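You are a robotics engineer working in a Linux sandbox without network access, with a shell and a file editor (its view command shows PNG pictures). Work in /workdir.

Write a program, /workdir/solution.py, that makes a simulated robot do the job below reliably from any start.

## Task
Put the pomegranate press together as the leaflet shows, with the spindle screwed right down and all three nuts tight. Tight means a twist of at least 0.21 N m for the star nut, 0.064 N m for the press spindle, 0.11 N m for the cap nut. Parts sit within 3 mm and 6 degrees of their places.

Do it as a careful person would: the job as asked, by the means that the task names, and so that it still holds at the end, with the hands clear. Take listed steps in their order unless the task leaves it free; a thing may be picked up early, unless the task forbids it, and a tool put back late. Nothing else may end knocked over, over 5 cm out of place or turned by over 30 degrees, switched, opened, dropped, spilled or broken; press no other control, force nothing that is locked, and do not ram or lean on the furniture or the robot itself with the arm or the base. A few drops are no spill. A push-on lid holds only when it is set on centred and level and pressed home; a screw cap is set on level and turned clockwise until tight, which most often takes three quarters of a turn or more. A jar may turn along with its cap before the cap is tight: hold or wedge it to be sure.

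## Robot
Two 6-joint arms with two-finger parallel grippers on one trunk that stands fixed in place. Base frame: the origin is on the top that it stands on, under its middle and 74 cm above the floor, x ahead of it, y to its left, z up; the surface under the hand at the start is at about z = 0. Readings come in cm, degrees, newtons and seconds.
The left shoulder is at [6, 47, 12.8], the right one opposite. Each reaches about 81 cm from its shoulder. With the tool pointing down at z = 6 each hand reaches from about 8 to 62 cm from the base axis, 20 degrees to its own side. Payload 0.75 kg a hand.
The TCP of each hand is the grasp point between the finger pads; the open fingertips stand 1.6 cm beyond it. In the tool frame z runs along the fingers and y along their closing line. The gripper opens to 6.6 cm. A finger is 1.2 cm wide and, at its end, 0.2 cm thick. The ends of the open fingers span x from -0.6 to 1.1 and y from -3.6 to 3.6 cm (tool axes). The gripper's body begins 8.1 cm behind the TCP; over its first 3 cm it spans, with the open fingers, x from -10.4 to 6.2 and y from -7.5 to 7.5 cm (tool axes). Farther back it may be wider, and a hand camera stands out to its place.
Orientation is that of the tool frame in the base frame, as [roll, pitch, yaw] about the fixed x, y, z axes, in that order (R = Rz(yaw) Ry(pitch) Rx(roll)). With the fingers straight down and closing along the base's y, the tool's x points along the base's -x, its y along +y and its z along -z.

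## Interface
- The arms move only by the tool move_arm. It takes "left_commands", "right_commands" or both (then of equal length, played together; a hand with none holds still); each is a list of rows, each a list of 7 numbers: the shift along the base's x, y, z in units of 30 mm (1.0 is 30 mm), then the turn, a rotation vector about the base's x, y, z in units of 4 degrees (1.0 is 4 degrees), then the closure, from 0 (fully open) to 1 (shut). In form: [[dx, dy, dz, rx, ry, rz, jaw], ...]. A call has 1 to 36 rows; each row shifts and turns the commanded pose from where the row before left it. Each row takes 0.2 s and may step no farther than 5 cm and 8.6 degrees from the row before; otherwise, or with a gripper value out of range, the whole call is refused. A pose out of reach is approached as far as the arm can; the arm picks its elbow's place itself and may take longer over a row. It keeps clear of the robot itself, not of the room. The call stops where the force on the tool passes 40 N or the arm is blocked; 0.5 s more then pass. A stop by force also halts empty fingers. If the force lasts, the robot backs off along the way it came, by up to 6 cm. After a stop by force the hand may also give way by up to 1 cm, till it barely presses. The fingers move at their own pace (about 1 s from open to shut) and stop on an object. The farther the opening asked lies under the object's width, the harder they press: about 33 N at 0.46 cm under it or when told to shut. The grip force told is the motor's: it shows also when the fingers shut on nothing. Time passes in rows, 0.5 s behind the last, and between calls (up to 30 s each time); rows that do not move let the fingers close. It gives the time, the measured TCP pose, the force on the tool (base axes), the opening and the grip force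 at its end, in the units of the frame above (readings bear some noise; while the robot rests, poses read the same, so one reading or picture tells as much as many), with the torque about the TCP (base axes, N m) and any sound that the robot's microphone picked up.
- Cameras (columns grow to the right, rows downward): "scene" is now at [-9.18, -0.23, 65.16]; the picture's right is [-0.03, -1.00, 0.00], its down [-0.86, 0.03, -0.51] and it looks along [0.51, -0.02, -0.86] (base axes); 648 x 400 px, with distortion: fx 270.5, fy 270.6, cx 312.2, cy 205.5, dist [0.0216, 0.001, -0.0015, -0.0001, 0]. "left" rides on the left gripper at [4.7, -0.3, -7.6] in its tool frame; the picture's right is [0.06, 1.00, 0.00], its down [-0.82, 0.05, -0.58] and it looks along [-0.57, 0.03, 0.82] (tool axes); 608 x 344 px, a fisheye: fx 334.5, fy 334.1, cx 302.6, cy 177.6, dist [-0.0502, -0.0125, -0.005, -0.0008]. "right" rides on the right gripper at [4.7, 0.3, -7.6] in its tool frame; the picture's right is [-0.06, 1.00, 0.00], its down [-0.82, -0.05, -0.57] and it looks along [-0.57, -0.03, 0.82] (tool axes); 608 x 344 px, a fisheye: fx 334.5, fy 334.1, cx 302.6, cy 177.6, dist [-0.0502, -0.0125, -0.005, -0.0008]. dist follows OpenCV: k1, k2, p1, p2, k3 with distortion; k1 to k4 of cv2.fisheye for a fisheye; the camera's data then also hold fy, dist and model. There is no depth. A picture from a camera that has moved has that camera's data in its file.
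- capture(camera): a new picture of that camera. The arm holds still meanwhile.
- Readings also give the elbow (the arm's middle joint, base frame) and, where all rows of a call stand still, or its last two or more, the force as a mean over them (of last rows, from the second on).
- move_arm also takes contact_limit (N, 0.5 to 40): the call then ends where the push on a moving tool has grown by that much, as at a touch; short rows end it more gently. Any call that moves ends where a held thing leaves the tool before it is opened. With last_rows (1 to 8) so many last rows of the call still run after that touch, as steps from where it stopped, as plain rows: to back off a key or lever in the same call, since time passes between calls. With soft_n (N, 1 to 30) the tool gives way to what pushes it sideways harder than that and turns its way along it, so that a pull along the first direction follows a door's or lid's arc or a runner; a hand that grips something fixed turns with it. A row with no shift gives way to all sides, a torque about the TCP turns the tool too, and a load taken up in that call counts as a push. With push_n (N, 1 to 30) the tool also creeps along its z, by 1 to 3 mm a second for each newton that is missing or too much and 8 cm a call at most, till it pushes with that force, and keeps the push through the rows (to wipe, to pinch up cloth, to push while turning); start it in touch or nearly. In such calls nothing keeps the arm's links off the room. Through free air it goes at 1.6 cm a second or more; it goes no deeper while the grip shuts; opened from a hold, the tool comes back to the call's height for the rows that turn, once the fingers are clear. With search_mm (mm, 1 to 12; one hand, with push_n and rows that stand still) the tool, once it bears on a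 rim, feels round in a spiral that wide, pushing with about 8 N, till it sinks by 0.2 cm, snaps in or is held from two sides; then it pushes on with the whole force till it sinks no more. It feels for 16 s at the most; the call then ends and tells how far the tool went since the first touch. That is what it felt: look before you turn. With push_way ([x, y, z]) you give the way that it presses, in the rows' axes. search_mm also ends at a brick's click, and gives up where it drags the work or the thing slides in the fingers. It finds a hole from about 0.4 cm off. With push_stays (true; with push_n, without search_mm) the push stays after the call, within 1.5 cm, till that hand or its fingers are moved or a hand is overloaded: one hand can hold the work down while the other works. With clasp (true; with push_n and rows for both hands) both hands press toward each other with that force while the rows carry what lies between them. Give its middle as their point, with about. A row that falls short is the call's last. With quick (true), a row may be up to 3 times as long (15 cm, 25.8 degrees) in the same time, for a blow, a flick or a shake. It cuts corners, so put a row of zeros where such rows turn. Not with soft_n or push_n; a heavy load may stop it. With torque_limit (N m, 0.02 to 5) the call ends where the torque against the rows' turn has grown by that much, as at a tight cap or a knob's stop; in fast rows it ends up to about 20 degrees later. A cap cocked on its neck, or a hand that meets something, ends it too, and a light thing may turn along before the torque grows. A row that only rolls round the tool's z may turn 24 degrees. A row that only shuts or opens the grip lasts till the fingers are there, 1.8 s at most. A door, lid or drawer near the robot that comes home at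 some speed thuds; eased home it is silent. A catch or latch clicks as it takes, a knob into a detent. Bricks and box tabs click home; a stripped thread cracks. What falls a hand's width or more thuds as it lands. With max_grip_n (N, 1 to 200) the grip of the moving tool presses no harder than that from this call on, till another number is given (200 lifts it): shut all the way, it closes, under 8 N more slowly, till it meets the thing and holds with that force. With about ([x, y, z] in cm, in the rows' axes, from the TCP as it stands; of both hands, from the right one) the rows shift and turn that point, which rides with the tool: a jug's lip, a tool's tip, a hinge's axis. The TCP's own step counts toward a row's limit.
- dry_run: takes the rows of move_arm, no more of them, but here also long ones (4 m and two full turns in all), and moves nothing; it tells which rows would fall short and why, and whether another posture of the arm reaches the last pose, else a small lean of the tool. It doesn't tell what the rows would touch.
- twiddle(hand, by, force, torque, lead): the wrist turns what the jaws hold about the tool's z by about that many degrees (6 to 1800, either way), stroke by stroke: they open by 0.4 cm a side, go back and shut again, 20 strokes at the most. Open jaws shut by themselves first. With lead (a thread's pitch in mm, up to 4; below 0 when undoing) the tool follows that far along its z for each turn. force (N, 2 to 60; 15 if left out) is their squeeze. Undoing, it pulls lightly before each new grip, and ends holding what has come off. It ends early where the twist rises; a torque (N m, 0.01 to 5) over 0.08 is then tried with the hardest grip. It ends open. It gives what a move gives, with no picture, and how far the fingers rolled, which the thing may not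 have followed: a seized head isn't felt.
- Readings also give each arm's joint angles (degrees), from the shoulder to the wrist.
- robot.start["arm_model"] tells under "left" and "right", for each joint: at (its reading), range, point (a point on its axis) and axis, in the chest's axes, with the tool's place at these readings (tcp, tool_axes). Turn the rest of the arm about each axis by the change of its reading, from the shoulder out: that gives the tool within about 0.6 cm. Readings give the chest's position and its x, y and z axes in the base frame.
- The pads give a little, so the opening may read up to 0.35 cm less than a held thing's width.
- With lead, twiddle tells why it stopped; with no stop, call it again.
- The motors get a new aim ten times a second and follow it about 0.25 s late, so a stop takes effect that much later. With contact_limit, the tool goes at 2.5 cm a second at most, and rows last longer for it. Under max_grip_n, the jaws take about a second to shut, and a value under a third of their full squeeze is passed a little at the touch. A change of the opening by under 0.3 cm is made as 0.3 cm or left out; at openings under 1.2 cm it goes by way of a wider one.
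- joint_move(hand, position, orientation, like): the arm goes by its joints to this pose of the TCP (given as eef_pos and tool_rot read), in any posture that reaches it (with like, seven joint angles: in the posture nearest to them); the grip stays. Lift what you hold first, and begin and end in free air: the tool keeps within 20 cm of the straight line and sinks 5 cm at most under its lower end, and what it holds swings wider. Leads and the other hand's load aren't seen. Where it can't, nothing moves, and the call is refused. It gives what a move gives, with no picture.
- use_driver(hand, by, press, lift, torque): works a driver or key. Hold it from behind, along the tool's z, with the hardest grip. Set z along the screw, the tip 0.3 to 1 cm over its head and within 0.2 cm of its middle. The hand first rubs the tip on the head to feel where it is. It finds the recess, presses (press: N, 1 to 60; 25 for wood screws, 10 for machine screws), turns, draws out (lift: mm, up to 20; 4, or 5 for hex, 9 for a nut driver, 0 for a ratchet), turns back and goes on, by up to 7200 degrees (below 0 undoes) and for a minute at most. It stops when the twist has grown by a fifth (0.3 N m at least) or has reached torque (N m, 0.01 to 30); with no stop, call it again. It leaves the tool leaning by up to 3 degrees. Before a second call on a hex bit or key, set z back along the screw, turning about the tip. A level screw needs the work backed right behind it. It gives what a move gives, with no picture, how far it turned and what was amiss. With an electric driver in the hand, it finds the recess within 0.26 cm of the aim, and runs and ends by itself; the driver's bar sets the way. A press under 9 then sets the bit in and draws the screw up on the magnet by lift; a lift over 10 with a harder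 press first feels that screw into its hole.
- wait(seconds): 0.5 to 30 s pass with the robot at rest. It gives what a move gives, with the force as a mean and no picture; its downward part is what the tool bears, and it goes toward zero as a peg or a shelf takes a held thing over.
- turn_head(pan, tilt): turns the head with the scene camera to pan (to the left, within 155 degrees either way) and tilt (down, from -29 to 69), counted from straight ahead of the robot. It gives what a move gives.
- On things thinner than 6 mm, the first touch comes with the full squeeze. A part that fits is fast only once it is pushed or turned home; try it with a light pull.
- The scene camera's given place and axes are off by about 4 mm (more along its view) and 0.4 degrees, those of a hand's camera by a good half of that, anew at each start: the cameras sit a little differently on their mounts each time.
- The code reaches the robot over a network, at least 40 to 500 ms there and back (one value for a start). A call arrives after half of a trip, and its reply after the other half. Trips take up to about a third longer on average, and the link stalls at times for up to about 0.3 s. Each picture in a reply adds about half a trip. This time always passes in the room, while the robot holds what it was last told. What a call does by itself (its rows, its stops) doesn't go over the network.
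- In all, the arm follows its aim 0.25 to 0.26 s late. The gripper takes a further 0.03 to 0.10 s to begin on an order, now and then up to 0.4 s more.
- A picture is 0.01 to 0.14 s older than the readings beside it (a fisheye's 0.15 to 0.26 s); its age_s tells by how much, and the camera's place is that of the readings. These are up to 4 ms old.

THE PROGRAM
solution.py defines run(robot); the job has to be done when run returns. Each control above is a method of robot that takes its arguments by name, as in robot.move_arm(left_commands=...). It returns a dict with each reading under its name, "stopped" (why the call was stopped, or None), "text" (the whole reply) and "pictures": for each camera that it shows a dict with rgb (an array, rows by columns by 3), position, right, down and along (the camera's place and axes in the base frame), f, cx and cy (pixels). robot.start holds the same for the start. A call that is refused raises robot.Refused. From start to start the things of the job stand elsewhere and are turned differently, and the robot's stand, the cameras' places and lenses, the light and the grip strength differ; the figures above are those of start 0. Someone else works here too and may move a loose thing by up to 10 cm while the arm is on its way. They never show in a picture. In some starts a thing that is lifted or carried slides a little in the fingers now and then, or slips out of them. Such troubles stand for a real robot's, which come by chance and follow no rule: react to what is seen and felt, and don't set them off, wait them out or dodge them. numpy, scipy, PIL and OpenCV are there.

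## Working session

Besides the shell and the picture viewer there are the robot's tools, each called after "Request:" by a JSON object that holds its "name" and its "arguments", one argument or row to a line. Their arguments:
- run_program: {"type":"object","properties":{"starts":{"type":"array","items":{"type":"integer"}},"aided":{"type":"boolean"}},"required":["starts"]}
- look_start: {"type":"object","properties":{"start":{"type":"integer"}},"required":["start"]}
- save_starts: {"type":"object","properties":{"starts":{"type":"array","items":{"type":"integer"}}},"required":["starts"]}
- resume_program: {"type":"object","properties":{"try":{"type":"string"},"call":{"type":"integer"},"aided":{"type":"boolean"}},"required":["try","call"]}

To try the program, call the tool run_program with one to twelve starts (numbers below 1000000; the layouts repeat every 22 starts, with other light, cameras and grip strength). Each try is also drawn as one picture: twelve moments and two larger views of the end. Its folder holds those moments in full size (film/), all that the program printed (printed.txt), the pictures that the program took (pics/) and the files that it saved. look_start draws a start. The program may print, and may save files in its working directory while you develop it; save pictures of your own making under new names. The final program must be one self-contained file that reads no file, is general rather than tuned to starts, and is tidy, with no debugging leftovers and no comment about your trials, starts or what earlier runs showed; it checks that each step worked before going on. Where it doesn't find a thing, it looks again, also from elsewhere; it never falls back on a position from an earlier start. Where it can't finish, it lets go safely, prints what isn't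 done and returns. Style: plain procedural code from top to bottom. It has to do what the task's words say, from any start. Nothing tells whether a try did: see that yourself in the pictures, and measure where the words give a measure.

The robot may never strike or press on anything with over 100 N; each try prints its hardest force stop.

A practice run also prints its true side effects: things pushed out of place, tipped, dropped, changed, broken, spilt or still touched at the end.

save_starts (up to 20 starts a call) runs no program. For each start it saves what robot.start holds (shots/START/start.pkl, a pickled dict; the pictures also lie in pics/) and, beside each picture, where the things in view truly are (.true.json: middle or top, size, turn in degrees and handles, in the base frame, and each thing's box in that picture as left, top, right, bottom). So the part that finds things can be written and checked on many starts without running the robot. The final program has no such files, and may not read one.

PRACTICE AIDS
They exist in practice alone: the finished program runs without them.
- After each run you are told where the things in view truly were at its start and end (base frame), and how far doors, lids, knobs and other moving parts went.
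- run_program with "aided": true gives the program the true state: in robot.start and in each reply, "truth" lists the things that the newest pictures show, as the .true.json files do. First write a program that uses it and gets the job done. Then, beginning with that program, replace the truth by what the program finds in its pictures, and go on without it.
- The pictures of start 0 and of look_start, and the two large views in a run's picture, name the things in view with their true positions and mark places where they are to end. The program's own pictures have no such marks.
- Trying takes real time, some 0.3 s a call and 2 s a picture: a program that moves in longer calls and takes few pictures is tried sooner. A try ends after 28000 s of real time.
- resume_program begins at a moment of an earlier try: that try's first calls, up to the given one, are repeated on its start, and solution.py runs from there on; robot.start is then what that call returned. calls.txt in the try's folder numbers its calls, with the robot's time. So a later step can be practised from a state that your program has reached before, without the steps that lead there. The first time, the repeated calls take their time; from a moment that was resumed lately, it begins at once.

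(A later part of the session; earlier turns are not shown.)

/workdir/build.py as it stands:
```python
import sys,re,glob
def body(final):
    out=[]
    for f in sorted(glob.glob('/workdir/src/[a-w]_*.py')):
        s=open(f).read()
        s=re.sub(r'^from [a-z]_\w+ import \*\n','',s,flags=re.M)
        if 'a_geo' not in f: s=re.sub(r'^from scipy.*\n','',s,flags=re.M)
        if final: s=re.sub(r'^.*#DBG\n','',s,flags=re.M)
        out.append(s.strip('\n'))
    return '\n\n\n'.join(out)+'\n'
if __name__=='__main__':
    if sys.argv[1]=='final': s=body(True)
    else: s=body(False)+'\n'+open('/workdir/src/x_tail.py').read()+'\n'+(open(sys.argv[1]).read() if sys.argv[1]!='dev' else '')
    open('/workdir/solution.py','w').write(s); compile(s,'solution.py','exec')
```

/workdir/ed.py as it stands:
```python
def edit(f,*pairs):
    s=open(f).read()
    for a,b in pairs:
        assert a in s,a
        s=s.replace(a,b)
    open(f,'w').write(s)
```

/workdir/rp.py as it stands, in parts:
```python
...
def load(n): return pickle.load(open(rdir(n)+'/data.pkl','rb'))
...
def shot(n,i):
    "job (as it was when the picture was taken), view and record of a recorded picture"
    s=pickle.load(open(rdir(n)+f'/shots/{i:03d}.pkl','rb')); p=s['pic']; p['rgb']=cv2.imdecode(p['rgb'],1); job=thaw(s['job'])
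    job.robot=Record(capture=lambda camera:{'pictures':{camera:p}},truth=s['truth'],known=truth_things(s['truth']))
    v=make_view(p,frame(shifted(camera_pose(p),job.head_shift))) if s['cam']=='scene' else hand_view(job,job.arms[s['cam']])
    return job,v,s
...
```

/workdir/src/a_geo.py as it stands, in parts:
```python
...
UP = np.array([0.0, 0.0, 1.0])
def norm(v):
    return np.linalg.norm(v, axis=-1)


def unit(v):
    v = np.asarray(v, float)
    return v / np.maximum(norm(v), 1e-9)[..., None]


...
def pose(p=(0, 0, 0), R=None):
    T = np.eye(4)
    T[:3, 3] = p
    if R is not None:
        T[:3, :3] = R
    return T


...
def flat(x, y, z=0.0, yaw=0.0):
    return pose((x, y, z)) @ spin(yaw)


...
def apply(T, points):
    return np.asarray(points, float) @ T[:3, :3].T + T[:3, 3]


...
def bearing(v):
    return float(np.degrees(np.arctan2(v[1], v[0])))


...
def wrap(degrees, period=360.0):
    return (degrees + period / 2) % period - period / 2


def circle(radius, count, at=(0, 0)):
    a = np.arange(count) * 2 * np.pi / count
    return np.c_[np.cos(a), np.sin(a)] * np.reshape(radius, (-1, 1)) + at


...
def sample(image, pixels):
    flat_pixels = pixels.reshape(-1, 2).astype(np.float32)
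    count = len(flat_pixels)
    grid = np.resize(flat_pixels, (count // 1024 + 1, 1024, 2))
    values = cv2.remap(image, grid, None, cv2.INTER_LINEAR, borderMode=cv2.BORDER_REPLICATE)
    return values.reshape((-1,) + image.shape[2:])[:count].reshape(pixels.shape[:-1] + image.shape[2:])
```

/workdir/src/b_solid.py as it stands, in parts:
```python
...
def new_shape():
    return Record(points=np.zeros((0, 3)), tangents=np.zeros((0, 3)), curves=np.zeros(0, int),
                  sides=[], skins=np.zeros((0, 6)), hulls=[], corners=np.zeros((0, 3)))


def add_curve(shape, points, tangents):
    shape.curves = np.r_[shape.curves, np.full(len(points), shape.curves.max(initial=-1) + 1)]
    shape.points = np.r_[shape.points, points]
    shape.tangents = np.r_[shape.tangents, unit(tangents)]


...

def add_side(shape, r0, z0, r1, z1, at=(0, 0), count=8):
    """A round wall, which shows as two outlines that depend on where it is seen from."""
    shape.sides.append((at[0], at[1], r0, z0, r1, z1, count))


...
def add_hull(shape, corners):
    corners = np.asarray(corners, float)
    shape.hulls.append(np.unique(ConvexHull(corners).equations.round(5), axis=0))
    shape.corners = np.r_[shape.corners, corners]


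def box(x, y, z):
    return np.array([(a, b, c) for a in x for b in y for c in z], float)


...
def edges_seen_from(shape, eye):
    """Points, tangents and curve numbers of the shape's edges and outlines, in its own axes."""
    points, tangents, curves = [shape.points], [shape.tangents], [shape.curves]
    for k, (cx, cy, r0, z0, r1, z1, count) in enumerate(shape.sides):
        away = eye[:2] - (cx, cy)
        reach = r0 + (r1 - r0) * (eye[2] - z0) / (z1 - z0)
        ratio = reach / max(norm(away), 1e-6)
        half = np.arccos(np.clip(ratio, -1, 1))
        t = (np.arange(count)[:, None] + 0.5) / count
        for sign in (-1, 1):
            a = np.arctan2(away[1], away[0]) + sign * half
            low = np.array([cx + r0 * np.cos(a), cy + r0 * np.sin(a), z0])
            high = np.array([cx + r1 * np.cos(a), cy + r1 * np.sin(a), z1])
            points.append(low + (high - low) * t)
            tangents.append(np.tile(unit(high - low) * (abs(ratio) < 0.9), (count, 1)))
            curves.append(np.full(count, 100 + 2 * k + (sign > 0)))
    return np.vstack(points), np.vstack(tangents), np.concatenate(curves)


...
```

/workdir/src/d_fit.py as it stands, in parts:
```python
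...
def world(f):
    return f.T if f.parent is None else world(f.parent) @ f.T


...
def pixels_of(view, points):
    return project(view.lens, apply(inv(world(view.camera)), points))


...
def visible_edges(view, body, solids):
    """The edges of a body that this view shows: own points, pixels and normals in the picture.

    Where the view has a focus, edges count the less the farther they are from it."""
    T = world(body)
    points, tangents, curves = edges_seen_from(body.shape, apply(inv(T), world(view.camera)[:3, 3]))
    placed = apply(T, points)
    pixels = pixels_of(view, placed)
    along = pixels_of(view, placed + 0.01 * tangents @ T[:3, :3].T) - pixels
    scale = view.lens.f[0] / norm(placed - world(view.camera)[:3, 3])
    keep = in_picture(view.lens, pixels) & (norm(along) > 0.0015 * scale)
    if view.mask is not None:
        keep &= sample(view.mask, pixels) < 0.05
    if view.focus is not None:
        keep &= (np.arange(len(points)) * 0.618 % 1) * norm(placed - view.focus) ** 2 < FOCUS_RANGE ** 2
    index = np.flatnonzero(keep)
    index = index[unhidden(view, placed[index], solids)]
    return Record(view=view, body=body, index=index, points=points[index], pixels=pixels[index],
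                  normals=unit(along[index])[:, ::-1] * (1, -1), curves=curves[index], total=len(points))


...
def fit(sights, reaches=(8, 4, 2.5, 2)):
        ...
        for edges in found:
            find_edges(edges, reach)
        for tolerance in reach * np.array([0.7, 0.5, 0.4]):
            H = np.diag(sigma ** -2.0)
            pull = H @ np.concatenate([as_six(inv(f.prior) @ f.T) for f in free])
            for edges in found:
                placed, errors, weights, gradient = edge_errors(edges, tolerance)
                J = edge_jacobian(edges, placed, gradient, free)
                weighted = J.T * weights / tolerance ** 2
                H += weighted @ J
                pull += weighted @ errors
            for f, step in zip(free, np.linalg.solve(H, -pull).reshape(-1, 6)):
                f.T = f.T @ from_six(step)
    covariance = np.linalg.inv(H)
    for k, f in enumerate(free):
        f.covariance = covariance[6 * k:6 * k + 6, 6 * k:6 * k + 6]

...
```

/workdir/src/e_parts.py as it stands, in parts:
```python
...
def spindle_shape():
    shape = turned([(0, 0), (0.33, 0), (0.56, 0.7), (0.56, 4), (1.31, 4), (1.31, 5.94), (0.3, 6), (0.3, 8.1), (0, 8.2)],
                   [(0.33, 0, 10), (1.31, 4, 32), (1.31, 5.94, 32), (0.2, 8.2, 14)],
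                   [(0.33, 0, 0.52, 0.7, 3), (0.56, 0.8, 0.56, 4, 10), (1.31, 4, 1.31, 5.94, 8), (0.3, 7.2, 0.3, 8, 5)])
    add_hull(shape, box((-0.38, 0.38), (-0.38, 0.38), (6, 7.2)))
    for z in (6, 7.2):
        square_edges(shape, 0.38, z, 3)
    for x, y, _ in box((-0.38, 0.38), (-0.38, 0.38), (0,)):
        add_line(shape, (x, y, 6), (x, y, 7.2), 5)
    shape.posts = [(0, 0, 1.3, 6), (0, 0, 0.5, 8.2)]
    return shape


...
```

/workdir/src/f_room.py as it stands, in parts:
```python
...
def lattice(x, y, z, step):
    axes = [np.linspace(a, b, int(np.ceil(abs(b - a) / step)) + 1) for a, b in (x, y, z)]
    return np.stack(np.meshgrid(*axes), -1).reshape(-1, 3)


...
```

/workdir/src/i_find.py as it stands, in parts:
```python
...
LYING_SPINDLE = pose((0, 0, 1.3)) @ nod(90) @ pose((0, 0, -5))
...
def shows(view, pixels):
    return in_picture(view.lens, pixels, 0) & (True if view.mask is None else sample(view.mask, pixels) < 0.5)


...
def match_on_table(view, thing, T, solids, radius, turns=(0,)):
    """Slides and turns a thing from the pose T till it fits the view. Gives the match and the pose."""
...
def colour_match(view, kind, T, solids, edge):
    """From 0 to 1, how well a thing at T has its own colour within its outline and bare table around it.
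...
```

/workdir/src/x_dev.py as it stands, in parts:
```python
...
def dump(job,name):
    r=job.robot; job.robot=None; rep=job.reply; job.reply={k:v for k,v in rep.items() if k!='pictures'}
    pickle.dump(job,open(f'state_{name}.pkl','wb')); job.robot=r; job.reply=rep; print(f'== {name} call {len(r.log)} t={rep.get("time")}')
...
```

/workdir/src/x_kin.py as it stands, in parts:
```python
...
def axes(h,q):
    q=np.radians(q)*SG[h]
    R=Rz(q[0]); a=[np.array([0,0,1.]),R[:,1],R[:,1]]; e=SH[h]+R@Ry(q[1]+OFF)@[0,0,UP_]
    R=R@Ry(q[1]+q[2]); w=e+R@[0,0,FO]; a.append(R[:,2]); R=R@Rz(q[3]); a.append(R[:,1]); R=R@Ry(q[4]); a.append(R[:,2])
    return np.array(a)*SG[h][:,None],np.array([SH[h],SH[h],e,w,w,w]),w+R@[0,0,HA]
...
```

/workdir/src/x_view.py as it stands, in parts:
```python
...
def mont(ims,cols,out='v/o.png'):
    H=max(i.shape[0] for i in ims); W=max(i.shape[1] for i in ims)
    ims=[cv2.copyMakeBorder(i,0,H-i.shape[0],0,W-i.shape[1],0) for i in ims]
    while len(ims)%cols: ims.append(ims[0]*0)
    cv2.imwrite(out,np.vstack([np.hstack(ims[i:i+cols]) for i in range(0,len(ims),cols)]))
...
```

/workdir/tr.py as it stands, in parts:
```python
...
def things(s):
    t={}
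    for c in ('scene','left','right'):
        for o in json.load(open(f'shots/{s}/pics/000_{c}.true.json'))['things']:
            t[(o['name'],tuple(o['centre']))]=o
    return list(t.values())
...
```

```bash
cd /workdir && python - <<'E'
from ed import edit
edit('src/b_solid.py',
("curves=np.zeros(0, int),","sharp=np.zeros(0, bool),"),
("""def add_curve(shape, points, tangents):
    shape.curves = np.r_[shape.curves, np.full(len(points), shape.curves.max(initial=-1) + 1)]
""","""def add_curve(shape, points, tangents, sharp=True):
    shape.sharp = np.r_[shape.sharp, np.full(len(points), sharp)]
"""),
("""def add_side(shape,""",'''def add_stripes(shape, radius, z0, z1, count, lengthwise):
    """A knurl or a thread: edges that run a known way, at places that are not known."""
    around = circle(1.0, 34)[np.arange(count) * 13 % 34]
    tangents = np.tile(UP, (count, 1)) if lengthwise else np.c_[-around[:, 1], around[:, 0], np.zeros(count)]
    add_curve(shape, np.c_[around * radius, np.linspace(z0, z1, count)], tangents, sharp=False)


def add_side(shape,'''),
('''"""Points, tangents and curve numbers of the shape's edges and outlines, in its own axes."""
    points, tangents, curves = [shape.points], [shape.tangents], [shape.curves]
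    for k, (cx, cy, r0, z0, r1, z1, count) in enumerate(shape.sides):''','''"""Points, tangents and sharpness of the shape's edges and outlines, in its own axes."""
    points, tangents, sharp = [shape.points], [shape.tangents], [shape.sharp]
    for cx, cy, r0, z0, r1, z1, count in shape.sides:'''),
("""            curves.append(np.full(count, 100 + 2 * k + (sign > 0)))
    return np.vstack(points), np.vstack(tangents), np.concatenate(curves)""","""            sharp.append(np.full(count, True))
    return np.vstack(points), np.vstack(tangents), np.concatenate(sharp)"""),
)
edit('src/d_fit.py',
("points, tangents, curves = ","points, tangents, sharp = "),
("curves=curves[index], total=len(points))","sharp=sharp[index])"),
("weighted = J.T * weights / tolerance ** 2","weighted = J.T * weights * edges.sharp / tolerance ** 2"),
)
edit('src/e_parts.py',
("""    add_hull(shape, box((-0.38, 0.38), (-0.38, 0.38), (6, 7.2)))
""","""    add_stripes(shape, 0.56, 1.0, 3.9, 100, lengthwise=False)
    add_stripes(shape, 1.31, 4.15, 5.8, 110, lengthwise=True)
    add_hull(shape, box((-0.38, 0.38), (-0.38, 0.38), (6, 7.2)))
"""))
E
grep -n "\.total" src/*.py
cat > sp1.py <<'E'
exec(open('rp.py').read())
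I,N=pickle.load(open('v/spshots.pkl','rb')); half=int(sys.argv[1]); R=[]
for run,st,i,c,d,_,ang in I[half::2]:
    job,v,s=shot((run,st),i); th=job.things['spindle']; others=[t for t in job.things.values() if t.seen and t is not th and norm(world(t)[:3,3]-c)<25]
    F=[]
    for yaw in range(0,360,10):
        T=flat(*c[:2],c[2]-1.3 if c[2]>1.6 else 0,yaw)@LYING_SPINDLE@pose((0,0,.9))
        if yaw%30==0: F.append(match_on_table(v,th,T,others,1.5,(-10,0,10)))
    F.sort(key=lambda f:-f[0]); m,T=F[0]; second=max([f[0] for f in F if abs(wrap(bearing(f[1][:3,2])-bearing(T[:3,2])))>20])
    e=apply(T,(0,0,4.1))-c
    R.append((run,st,i,d,ang,m,second,e@T[:3,2],e@np.cross(UP,T[:3,2]),bearing(T[:3,2]),colour_match(v,'spindle',T,others,job.edge)))
pickle.dump(R,open(f'v/sp{half}.pkl','wb'))
E
cat > sp2.py <<'E'
import pickle,numpy as np
np.set_printoptions(precision=2,suppress=True,linewidth=200)
R=np.array(sorted(pickle.load(open('v/sp0.pkl','rb'))+pickle.load(open('v/sp1.pkl','rb'))))
for lo,hi in((0,13),(13,20),(20,26),(26,32),(32,42)):
    a=R[(R[:,3]>lo)&(R[:,3]<=hi)]; bad=np.hypot(a[:,7],a[:,8])>.9
    print(lo,hi,len(a),'bad',bad.sum(),'match',np.percentile(a[~bad,5],[0,10,50]),'second',np.percentile(a[~bad,6],[50,90,100]),'along',np.percentile(a[~bad,7],[5,50,95]),'across',np.percentile(a[~bad,8],[5,50,95]),'colour',np.percentile(a[~bad,10],[0,10,50]))
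for r in R:
    if np.hypot(r[7],r[8])>.9 and r[3]<32: print(r[:3].astype(int),r[3:])
E
export OMP_NUM_THREADS=1; time (python sp1.py 0 & python sp1.py 1; wait); python sp2.py
```

```text
0 13 37 bad 2 match [0.14 0.18 0.22] second [0.14 0.19 0.21] along [-0.37 -0.09  0.37] across [-0.38 -0.04  0.32] colour [0.29 0.41 0.67]
13 20 57 bad 10 match [0.15 0.18 0.23] second [0.17 0.23 0.3 ] along [-0.36 -0.07  0.28] across [-0.63 -0.12  0.24] colour [0.45 0.58 0.69]
20 26 36 bad 10 match [0.16 0.19 0.26] second [0.21 0.27 0.29] along [-0.44 -0.03  0.32] across [-0.61 -0.07  0.31] colour [0.44 0.6  0.71]
26 32 41 bad 6 match [0.14 0.19 0.23] second [0.19 0.26 0.3 ] along [-0.46  0.16  0.58] across [-0.71 -0.07  0.34] colour [0.35 0.53 0.73]
32 42 52 bad 9 match [0.17 0.18 0.25] second [0.24 0.29 0.37] along [-0.65  0.07  0.24] across [-0.55 -0.15  0.52] colour [0.   0.4  0.62]
[21 66 72] [24.   37.81  0.27  0.26  0.68  0.81 90.65  0.47]
[21 66 83] [ 20.08  40.26   0.31   0.25  -0.18  -1.27 -89.47   0.62]
[21 66 96] [20.23 57.76  0.39  0.36 -1.26  0.83 92.89  0.57]
[ 21  66 124] [ 11.73  19.78   0.19   0.18  -0.58  -1.6  -80.96   0.46]
[21 70 87] [ 17.72  59.14   0.29   0.27  -2.19   2.13 -88.63   0.52]
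[21 73 71] [ 19.39  36.95   0.26   0.25  -1.72   0.69 -69.28   0.71]
[21 75 14] [ 25.2   50.75   0.28   0.25   2.32   0.38 -58.72   0.03]
[21 75 57] [ 19.97  17.34   0.23   0.18   0.4   -1.34 100.09   0.7 ]
[21 75 69] [  18.92   38.97    0.26    0.22   -0.48   -1.08 -141.22    0.01]
[21 75 76] [15.37 47.03  0.25  0.19  0.52 -0.99 98.5   0.39]
[23 88 11] [ 26.92  23.95   0.22   0.19   0.06  -0.97 -85.13   0.51]
[23 88 70] [ 30.4   54.98   0.24   0.23  -0.94  -0.87 -89.     0.59]
[23 88 76] [ 27.23  43.79   0.3    0.26  -0.69  -1.02 -88.56   0.67]
[23 88 77] [ 23.38  38.42   0.23   0.22  -0.5   -1.33 -95.65   0.61]
[23 88 78] [ 20.56  44.74   0.29   0.24  -0.7   -1.06 -88.67   0.62]
[23 88 92] [ 17.33  41.6    0.25   0.2    0.09  -1.07 -88.52   0.78]
[23 88 93] [ 14.6   42.48   0.25   0.18   0.16  -1.53 -88.84   0.48]
[23 88 94] [ 12.99  47.87   0.19   0.13   0.11  -1.09 -88.05   0.57]
[ 23  88 100] [ 18.9   47.53   0.26   0.19  -0.04  -1.16 -87.75   0.8 ]
[ 23  88 106] [ 23.    57.1    0.38   0.31  -0.44  -0.81 -89.06   0.8 ]
[ 23  88 107] [19.66 58.69  0.33  0.32 -1.24  1.16 93.6   0.4 ]
[23 89 70] [ 27.01  56.34   0.23   0.21   2.09   0.71 107.05   0.29]
[23 89 80] [27.74 48.75  0.37  0.19 -0.49 -2.38 58.3   0.01]
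[23 97 71] [13.31 36.87  0.27  0.21 -0.78 -0.6  97.17  0.22]
[ 23 101  82] [ 21.82  45.98   0.37   0.36  -1.63   0.05 119.48   0.66]
[ 23 104  11] [  23.84   22.49    0.21    0.2    -1.83   -0.45 -130.42    0.51]
[ 23 104  90] [  24.69   22.42    0.21    0.21   -1.76    0.1  -131.14    0.69]
[ 23 106  99] [ 27.27  63.07   0.22   0.16   0.79   0.58 171.08   0.71]
real	2m18.451s
user	4m32.847s
sys	0m0.616s
```

```bash
cd /workdir && cat > q4.py <<'E'
exec(open('rp.py').read())
I,N=pickle.load(open('v/spshots.pkl','rb')); C={i[:3]:i for i in I}; ims=[]
for key in eval(sys.argv[1]):
    job,v,s=shot(key[:2],key[2]); c=C[key][3]; d=C[key][4]; sc=d/6.5
    im=cv2.resize((255*(v.rgb[:,:,::-1]/255.)**.75).astype(np.uint8),None,fx=sc,fy=sc,interpolation=cv2.INTER_CUBIC)
    x,y=np.clip(pixels_of(v,c)*sc,(220,220),v.lens.size*sc-(221,221)).astype(int)
    im=im[y-220:y+220,x-220:x+220][::-1,::-1].copy(); cv2.putText(im,f'{key} {d:.0f}',(4,16),0,.6,(0,0,255),2); ims.append(im)
mont(ims,4,'v/o.png')
E
python q4.py '[(21,66,83),(21,66,124),(23,88,11),(23,88,93),(21,75,57),(21,70,87),(23,104,11),(23,101,82),(23,97,71),(21,73,71),(23,89,70),(23,106,99)]'
```

```text
(no output)
```

View /workdir/v/o.png

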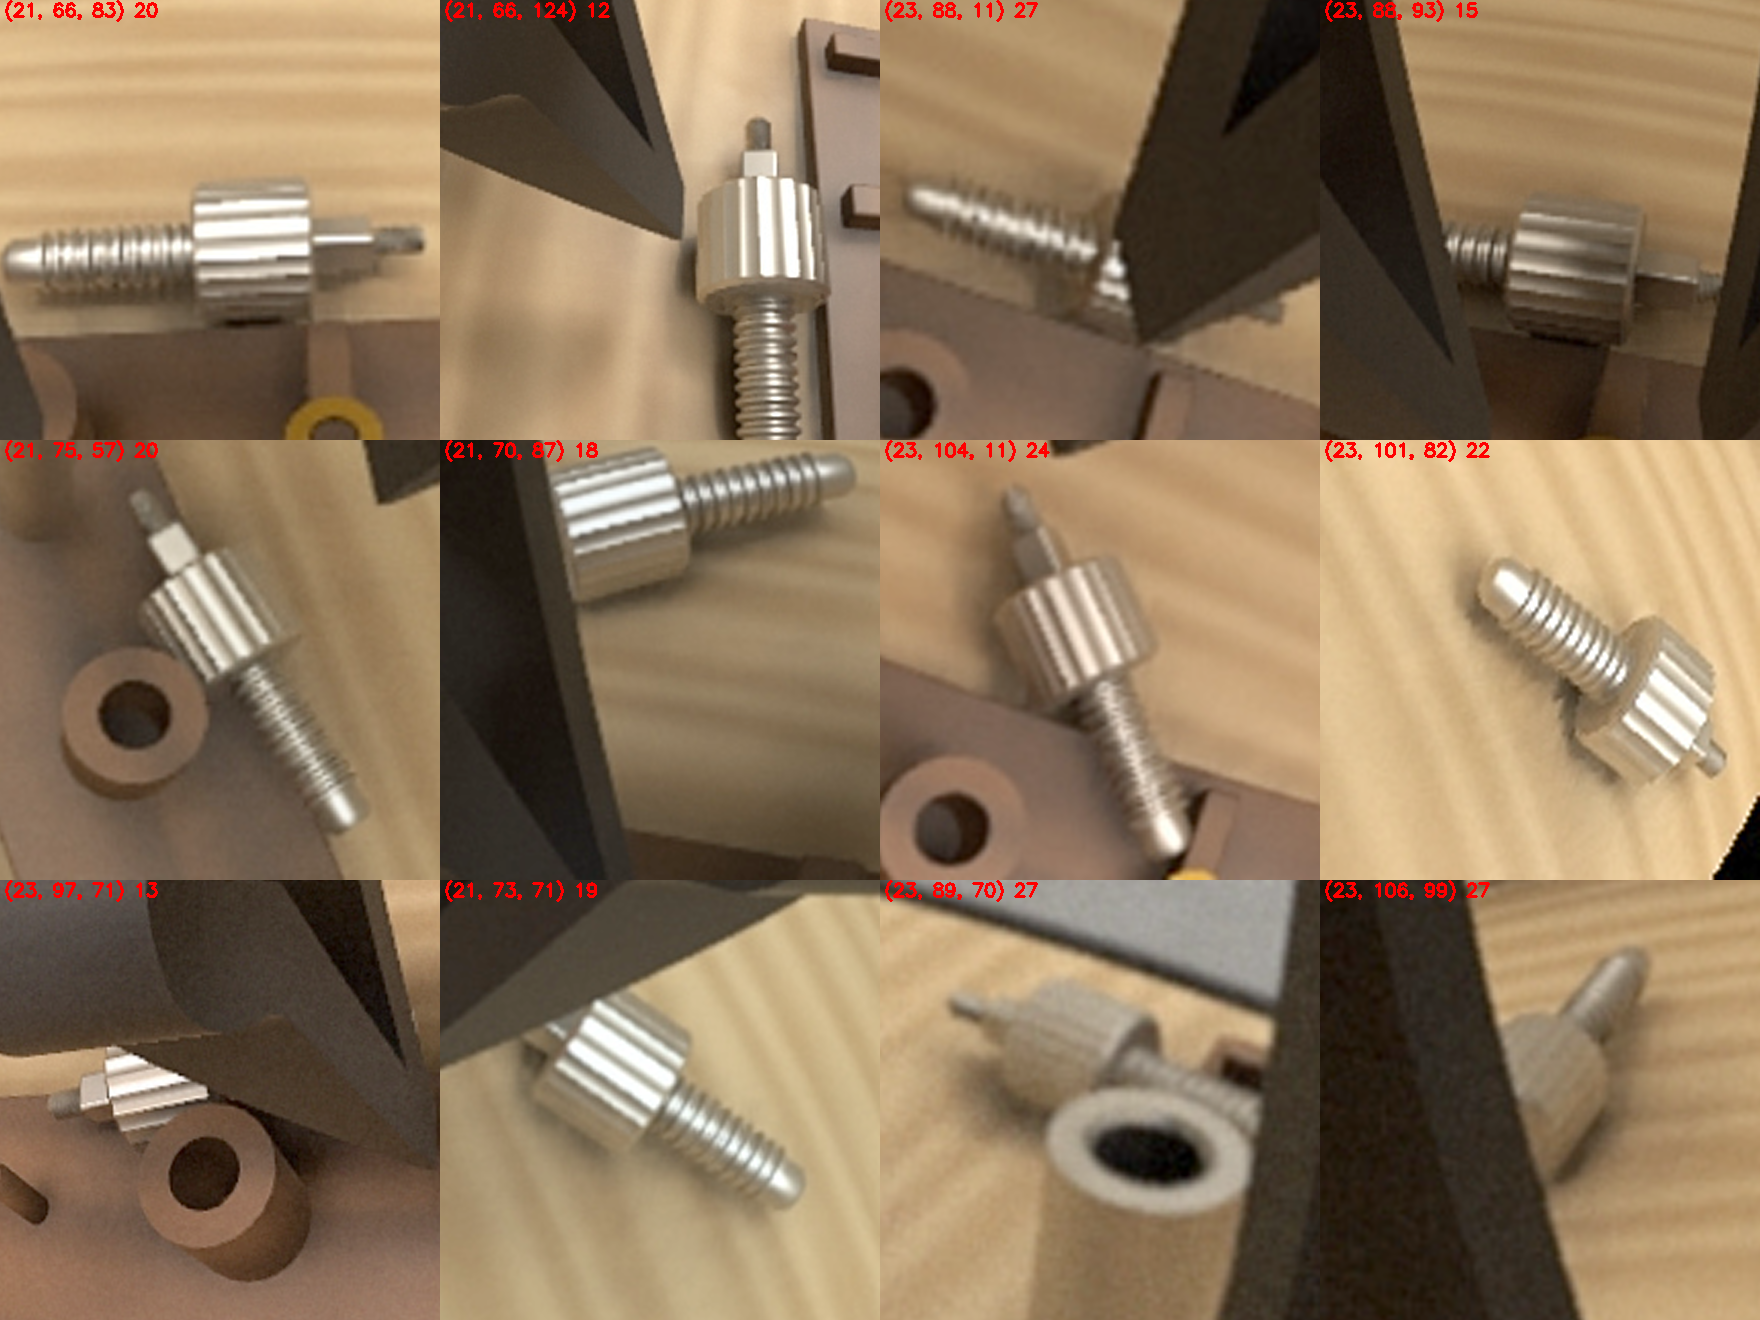

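```bash
cd /workdir && python - <<'E'
from ed import edit
import re
s=open('src/b_solid.py').read()
s=re.sub(r'def add_stripes.*?\n\n\n','',s,flags=re.S); open('src/b_solid.py','w').write(s)
edit('src/b_solid.py',
(" sharp=np.zeros(0, bool),\n                  sides"," sides"),
("skins=np.zeros((0, 6)), hulls=[], ","skins=np.zeros((0, 6)), hulls=[],\n                  "),
(", sharp=True):\n    shape.sharp = np.r_[shape.sharp, np.full(len(points), sharp)]\n","):\n"),
("Points, tangents and sharpness of","Points and tangents of"),
("points, tangents, sharp = [shape.points], [shape.tangents], [shape.sharp]","points, tangents = [shape.points], [shape.tangents]"),
("            sharp.append(np.full(count, True))\n",""),
(", np.concatenate(sharp)",""))
edit('src/d_fit.py',("points, tangents, sharp = ","points, tangents = "),(", sharp=sharp[index])",")"),(" * edges.sharp",""))
edit('src/e_parts.py',("""    add_stripes(shape, 0.56, 1.0, 3.9, 100, lengthwise=False)
    add_stripes(shape, 1.31, 4.15, 5.8, 110, lengthwise=True)
""",""))
E
cat > sp3.py <<'E'
def grain(view):
    if not hasattr(view,'grain'):
        soft=np.log(view.rgb.mean(-1)+20)
        gx,gy=(cv2.Sobel(soft,-1,dx,1-dx)/8 for dx in (1,0))
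        view.grain=cv2.GaussianBlur(np.stack([gx*gx,gx*gy,gy*gy],-1),(0,0),PAR['blur'])
    return view.grain
PAR=dict(blur=1.3,k=.025,out=.7,tip=.3)
def probes():
    # z, across, toward the eye, lengthwise, group
    P=[(z,.5*np.sin(a),.5*np.cos(a),0,0) for z in np.linspace(1.05,3.75,6) for a in (-.8,0,.8)]
    P+=[(z,1.3*np.sin(a),1.3*np.cos(a),1,1) for z in (4.25,4.75,5.2,5.7) for a in (-.9,-.5,-.15,.15,.5,.9)]
    P+=[(z,s*.95,0,0,2) for z in np.linspace(1.05,3.3,4) for s in (-1,1)]+[(z,0,.4,0,2) for z in (.3,4.5,5.3)]
    P+=[(z,1.3*np.sin(a),1.3*np.cos(a),1,3) for z in (3.65,6.35) for a in (-.9,-.6,.6,.9)]+[(z,s*1.75,0,1,3) for z in (4.4,5.5) for s in (-1,1)]
    return np.array(P)
PROBES=probes()
def stripe_scores(view,places):
    "places: rows x,y,z (collar middle),yaw"
    eye=world(view.camera)[:3,3]; a=np.radians(places[:,3]); axis=np.c_[np.cos(a),np.sin(a),0*a]
    across=unit(np.cross(axis,eye-places[:,:3])); toward=np.cross(across,axis)
    pts=places[:,None,:3]+(PROBES[:,:3]-(5,0,0))@np.stack([axis,across,toward],1)
    px=pixels_of(view,pts); d=unit(pixels_of(view,pts+.05*axis[:,None])-px)
    J=sample(grain(view),px); along=J[...,0]*d[...,0]**2+2*J[...,1]*d[...,0]*d[...,1]+J[...,2]*d[...,1]**2
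    along,athwart=np.sqrt(np.maximum(along,0)),np.sqrt(np.maximum(J[...,0]+J[...,2]-along,0))
    e=np.maximum(np.where(PROBES[:,3],athwart-along,along-PAR.get('th',.5)*athwart),0); e=e*e/(e*e+PAR['k']**2)
    w=shows(view,px); m=[(e*w)[:,g].sum(1)/np.maximum(w[:,g].sum(1),.7*g.sum()) for g in (PROBES[:,4]==k for k in range(4))]
    return np.sqrt(np.maximum(m[0]-PAR['out']*m[2],0)*np.maximum(m[1]-PAR['out']*m[3],0))
def locate(view,centres,yaws,height):
    places=np.array([(x,y,height(x,y),0) for x,y in centres]); places=(places[:,None]+np.outer(yaws,(0,0,0,1))).reshape(-1,4)
    for step,keep in ((.25,12),(.12,4),(.06,1)):
        s=np.concatenate([stripe_scores(view,p) for p in np.array_split(places,len(places)//4000+1)])
        near=np.array(list(itertools.product((-1,0,1),(-1,0,1),(0,),(-32,-16,0,16,32))))*step
        places=(places[np.argsort(-s)[:keep],None]+near).reshape(-1,4)
    s=stripe_scores(view,places); x,y,z,yaw=places[s.argmax()]
    return s.max(),flat(x,y,z-1.3,yaw)@LYING_SPINDLE
E
cat > sp1.py <<'E'
exec(open('rp.py').read()); exec(open('sp3.py').read()); PAR.update(eval(sys.argv[2]))
I,N=pickle.load(open('v/spshots.pkl','rb')); half=int(sys.argv[1]); R=[]
for run,st,i,c,d,_,ang in I[half::2]:
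    if ang>50 or d>34: continue
    job,v,s=shot((run,st),i)
    m,T=locate(v,lattice((-4,4),(-4,4),(0,0),.5)[:,:2]+c[:2],range(0,360,15),lambda x,y:c[2])
    e=apply(T,(0,0,4.1))-c; px=pixels_of(v,apply(T,np.outer(np.linspace(.5,6,12),UP)))
    R.append((run,st,i,d,ang,m,shows(v,px).mean(),e@T[:3,2],e@np.cross(UP,T[:3,2]),bearing(T[:3,2]),0))
pickle.dump(R,open(f'v/sp{half}.pkl','wb'))
E
export OMP_NUM_THREADS=1; time (python sp1.py 0 {} & python sp1.py 1 {}; wait); python sp2.py
```

```text
0 13 35 bad 2 match [0.53 0.66 0.74] second [1. 1. 1.] along [-0.44  0.02  0.33] across [-0.44 -0.04  0.21] colour [0. 0. 0.]
13 20 47 bad 16 match [0.46 0.56 0.67] second [1. 1. 1.] along [-0.4   0.07  0.37] across [-0.43 -0.12  0.36] colour [0. 0. 0.]
20 26 28 bad 16 match [0.42 0.44 0.61] second [1. 1. 1.] along [-0.53  0.08  0.44] across [-0.76  0.05  0.55] colour [0. 0. 0.]
26 32 31 bad 27 match [0.34 0.36 0.4 ] second [1. 1. 1.] along [0.35 0.51 0.72] across [-0.72 -0.35  0.04] colour [0. 0. 0.]
32 42 15 bad 13 match [0.42 0.43 0.45] second [1. 1. 1.] along [0.09 0.3  0.51] across [-0.61 -0.46 -0.3 ] colour [0. 0. 0.]
[20  2 11] [ 27.37  26.32   0.45   1.    -1.89   0.5  -15.96   0.  ]
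[20  4 11] [ 31.88  39.63   0.49   1.    -1.28  -0.12 -56.     0.  ]
[21 66 11] [ 26.62  23.13   0.53   0.75   1.93  -0.   112.04   0.  ]
[21 66 71] [  27.1    43.01    0.57    1.      2.49   -3.19 -173.      0.  ]
[21 66 83] [ 20.08  40.26   0.79   1.     0.06  -0.92 -91.12   0.  ]
[21 66 84] [14.68 40.98  0.52  0.83 -1.35  1.02 92.88  0.  ]
[21 66 85] [13.26 46.07  0.49  0.67 -1.38  1.26 90.96  0.  ]
[ 21  66 124] [ 11.73  19.78   0.77   0.83  -0.44  -1.88 -88.88   0.  ]
[ 21  66 128] [25.9  19.09  0.64  0.83 -1.32  0.56 79.    0.  ]
[21 68 11] [ 27.21  25.46   0.41   1.    -0.9    0.   -20.92   0.  ]
[21 68 53] [ 26.15  34.7    0.54   0.92  -1.4   -0.36 -12.12   0.  ]
[21 68 55] [ 17.76  32.95   0.44   1.    -0.77  -0.62 157.     0.  ]
[21 68 59] [ 25.13  39.53   0.4    1.     0.98   4.87 159.08   0.  ]
[ 21  68 124] [24.78  8.54  0.43  1.    3.16 -4.38  5.08  0.  ]
[ 21  68 130] [ 24.68   8.35   0.46   1.    -1.94   0.2  101.     0.  ]
[21 70 11] [ 31.88  39.79   0.46   1.     1.08   0.25 -56.     0.  ]
[21 73 11] [ 31.28  38.03   0.49   1.    -1.65   0.36 -37.96   0.  ]
[21 73 63] [ 20.72  32.93   0.54   1.    -1.55  -0.13 -60.     0.  ]
[21 73 70] [ 22.44  31.49   0.59   0.67  -1.87   0.47 -54.08   0.  ]
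[21 75 13] [ 26.47  27.07   0.52   1.     0.42  -0.8  100.04   0.  ]
[21 75 57] [ 19.97  17.34   0.52   1.    -2.15   0.54 -83.     0.  ]
[21 75 69] [  18.92   38.97    0.44    1.      1.87    0.59 -174.08    0.  ]
[21 75 76] [ 15.37  47.03   0.69   0.67   1.06  -1.21 109.     0.  ]
[21 75 94] [16.87 46.75  0.71  0.92  0.24 -1.35 92.08  0.  ]
[ 21  81 138] [ 28.4   30.37   0.38   0.75   1.6    0.62 -28.08   0.  ]
[ 21  81 140] [28.89 32.2   0.37  1.   -1.73  0.51 -7.84  0.  ]
[ 21  81 141] [ 22.93  34.43   0.49   0.75  -0.06  -0.9  177.92   0.  ]
[23 88 11] [26.92 23.95  0.4   0.92 -4.37 -0.97 18.04  0.  ]
[23 88 76] [  27.23   43.79    0.56    1.      2.4    -3.3  -162.92    0.  ]
[23 88 78] [ 20.56  44.74   0.65   1.    -0.59  -1.19 -90.     0.  ]
[23 88 92] [ 17.33  41.6    0.83   1.     0.15  -1.08 -86.     0.  ]
[23 88 93] [  14.6    42.48    0.68    0.67    0.47   -1.05 -102.12    0.  ]
[23 88 94] [ 12.99  47.87   0.59   0.58   0.32  -1.36 -94.     0.  ]
[ 23  88 100] [  18.9    47.53    0.67    0.75    0.14   -1.25 -102.12    0.  ]
[23 89 12] [28.38 29.79  0.46  1.    0.01 -1.36 15.96  0.  ]
[23 89 69] [ 29.15  49.96   0.5    1.    -0.67  -2.03 -73.08   0.  ]
[23 89 80] [ 27.74  48.75   0.45   1.    -3.4   -0.54 -10.84   0.  ]
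[23 89 93] [ 16.62  42.35   0.37   1.     2.81   0.92 150.96   0.  ]
[23 89 94] [14.64 41.33  0.42  0.75 -1.25  2.54 79.16  0.  ]
[23 89 95] [ 13.26  46.98   0.39   0.75   2.68   0.97 158.92   0.  ]
[ 23  89 121] [  16.94    5.24    0.46    1.     -1.39    0.22 -176.      0.  ]
[23 93 11] [23.06 17.78  0.43  1.   -1.78  0.03 47.08  0.  ]
[23 93 72] [  23.65   31.81    0.49    1.     -3.61    1.66 -101.96    0.  ]
[23 93 92] [15.21 42.6   0.4   0.67 -1.17 -0.16 49.    0.  ]
[ 23  93 122] [28.94 33.38  0.42  1.   -1.99  0.5  63.04  0.  ]
[ 23  93 132] [ 27.27  26.54   0.35   0.92  -1.78   0.35 178.08   0.  ]
[23 95 72] [ 22.59  42.9    0.41   1.     2.29  -0.02 124.96   0.  ]
[23 97 71] [ 13.31  36.87   0.43   0.83  -2.02   1.63 -47.2    0.  ]
[ 23 100  11] [ 24.49  16.77   0.6    1.    -4.09  -0.48 -83.96   0.  ]
[ 23 100 131] [29.8  34.59  0.47  1.   -2.01  0.22 97.96  0.  ]
[ 23 101  75] [ 26.74  49.72   0.44   1.     0.99   0.26 123.04   0.  ]
[ 23 104  11] [  23.84   22.49    0.44    1.     -1.91   -0.17 -124.96    0.  ]
[ 23 104  89] [28.58 33.18  0.45  1.   -4.13  0.33 43.88  0.  ]
[ 23 104  90] [  24.69   22.42    0.46    1.     -1.79    0.08 -124.      0.  ]
[ 23 106  75] [ 24.71  44.75   0.36   1.    -1.71  -0.95 -12.92   0.  ]
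[ 23 106 123] [  28.39   38.65    0.37    0.75    1.06   -2.17 -152.08    0.  ]
[ 23 106 145] [  28.47   38.52    0.34    1.      2.34    0.   -170.12    0.  ]
[ 23 106 167] [  28.44   38.24    0.31    0.92    2.22   -0.08 -166.92    0.  ]
[ 23 106 189] [  28.52   38.37    0.36    1.      2.26   -0.11 -170.12    0.  ]
[ 23 106 233] [  28.24   38.17    0.36    0.83    1.55   -1.96 -154.12    0.  ]
[ 23 106 255] [  28.39   38.25    0.35    0.75    1.62   -1.85 -159.88    0.  ]
real	0m10.166s
user	0m16.219s
sys	0m2.750s
```

```bash
cd /workdir && ls && wc -l src/* && cat src/k_put.py
```

```text
both.sh
build.py
dv.py
e1.py
e2.py
e3.py
e4.py
e5.py
ed.py
fits
fm.py
ghost.py
lg.py
lu.sh
lu0.py
lu1.py
lu2.py
m1.py
mont.py
mt.py
old
pics
plot.py
q1.py
q2.py
q3.py
q4.py
rp.py
runs
shots
solution.py
sp0.py
sp1.py
sp2.py
sp3.py
src
st.py
stack.py
start0
t1.py
t2.py
t3.py
t4.py
t5.py
t6.py
t7.py
t_base.py
t_err.py
t_err2.py
t_fing.py
t_lag.py
t_p1.py
t_p2.py
t_parts.py
t_plan.py
top.py
tr.py
v
z1.py
z10.py
z2.py
z3.py
z4.py
z5.py
z6.py
z7.py
z8.py
z9.py
      0 src/__pycache__
    148 src/a_geo.py
    117 src/b_solid.py
     66 src/c_arm.py
    154 src/d_fit.py
    166 src/e_parts.py
    158 src/f_room.py
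    198 src/g_move.py
    161 src/h_look.py
    304 src/i_find.py
    195 src/j_take.py
    319 src/k_put.py
    125 src/l_move.py
    160 src/m_run.py
     89 src/x_bot.py
     93 src/x_cal.py
     12 src/x_cam.py
     46 src/x_dev.py
     33 src/x_kin.py
     92 src/x_tail.py
     33 src/x_view.py
   2669 totalwc: src/__pycache__: Is a directory
```

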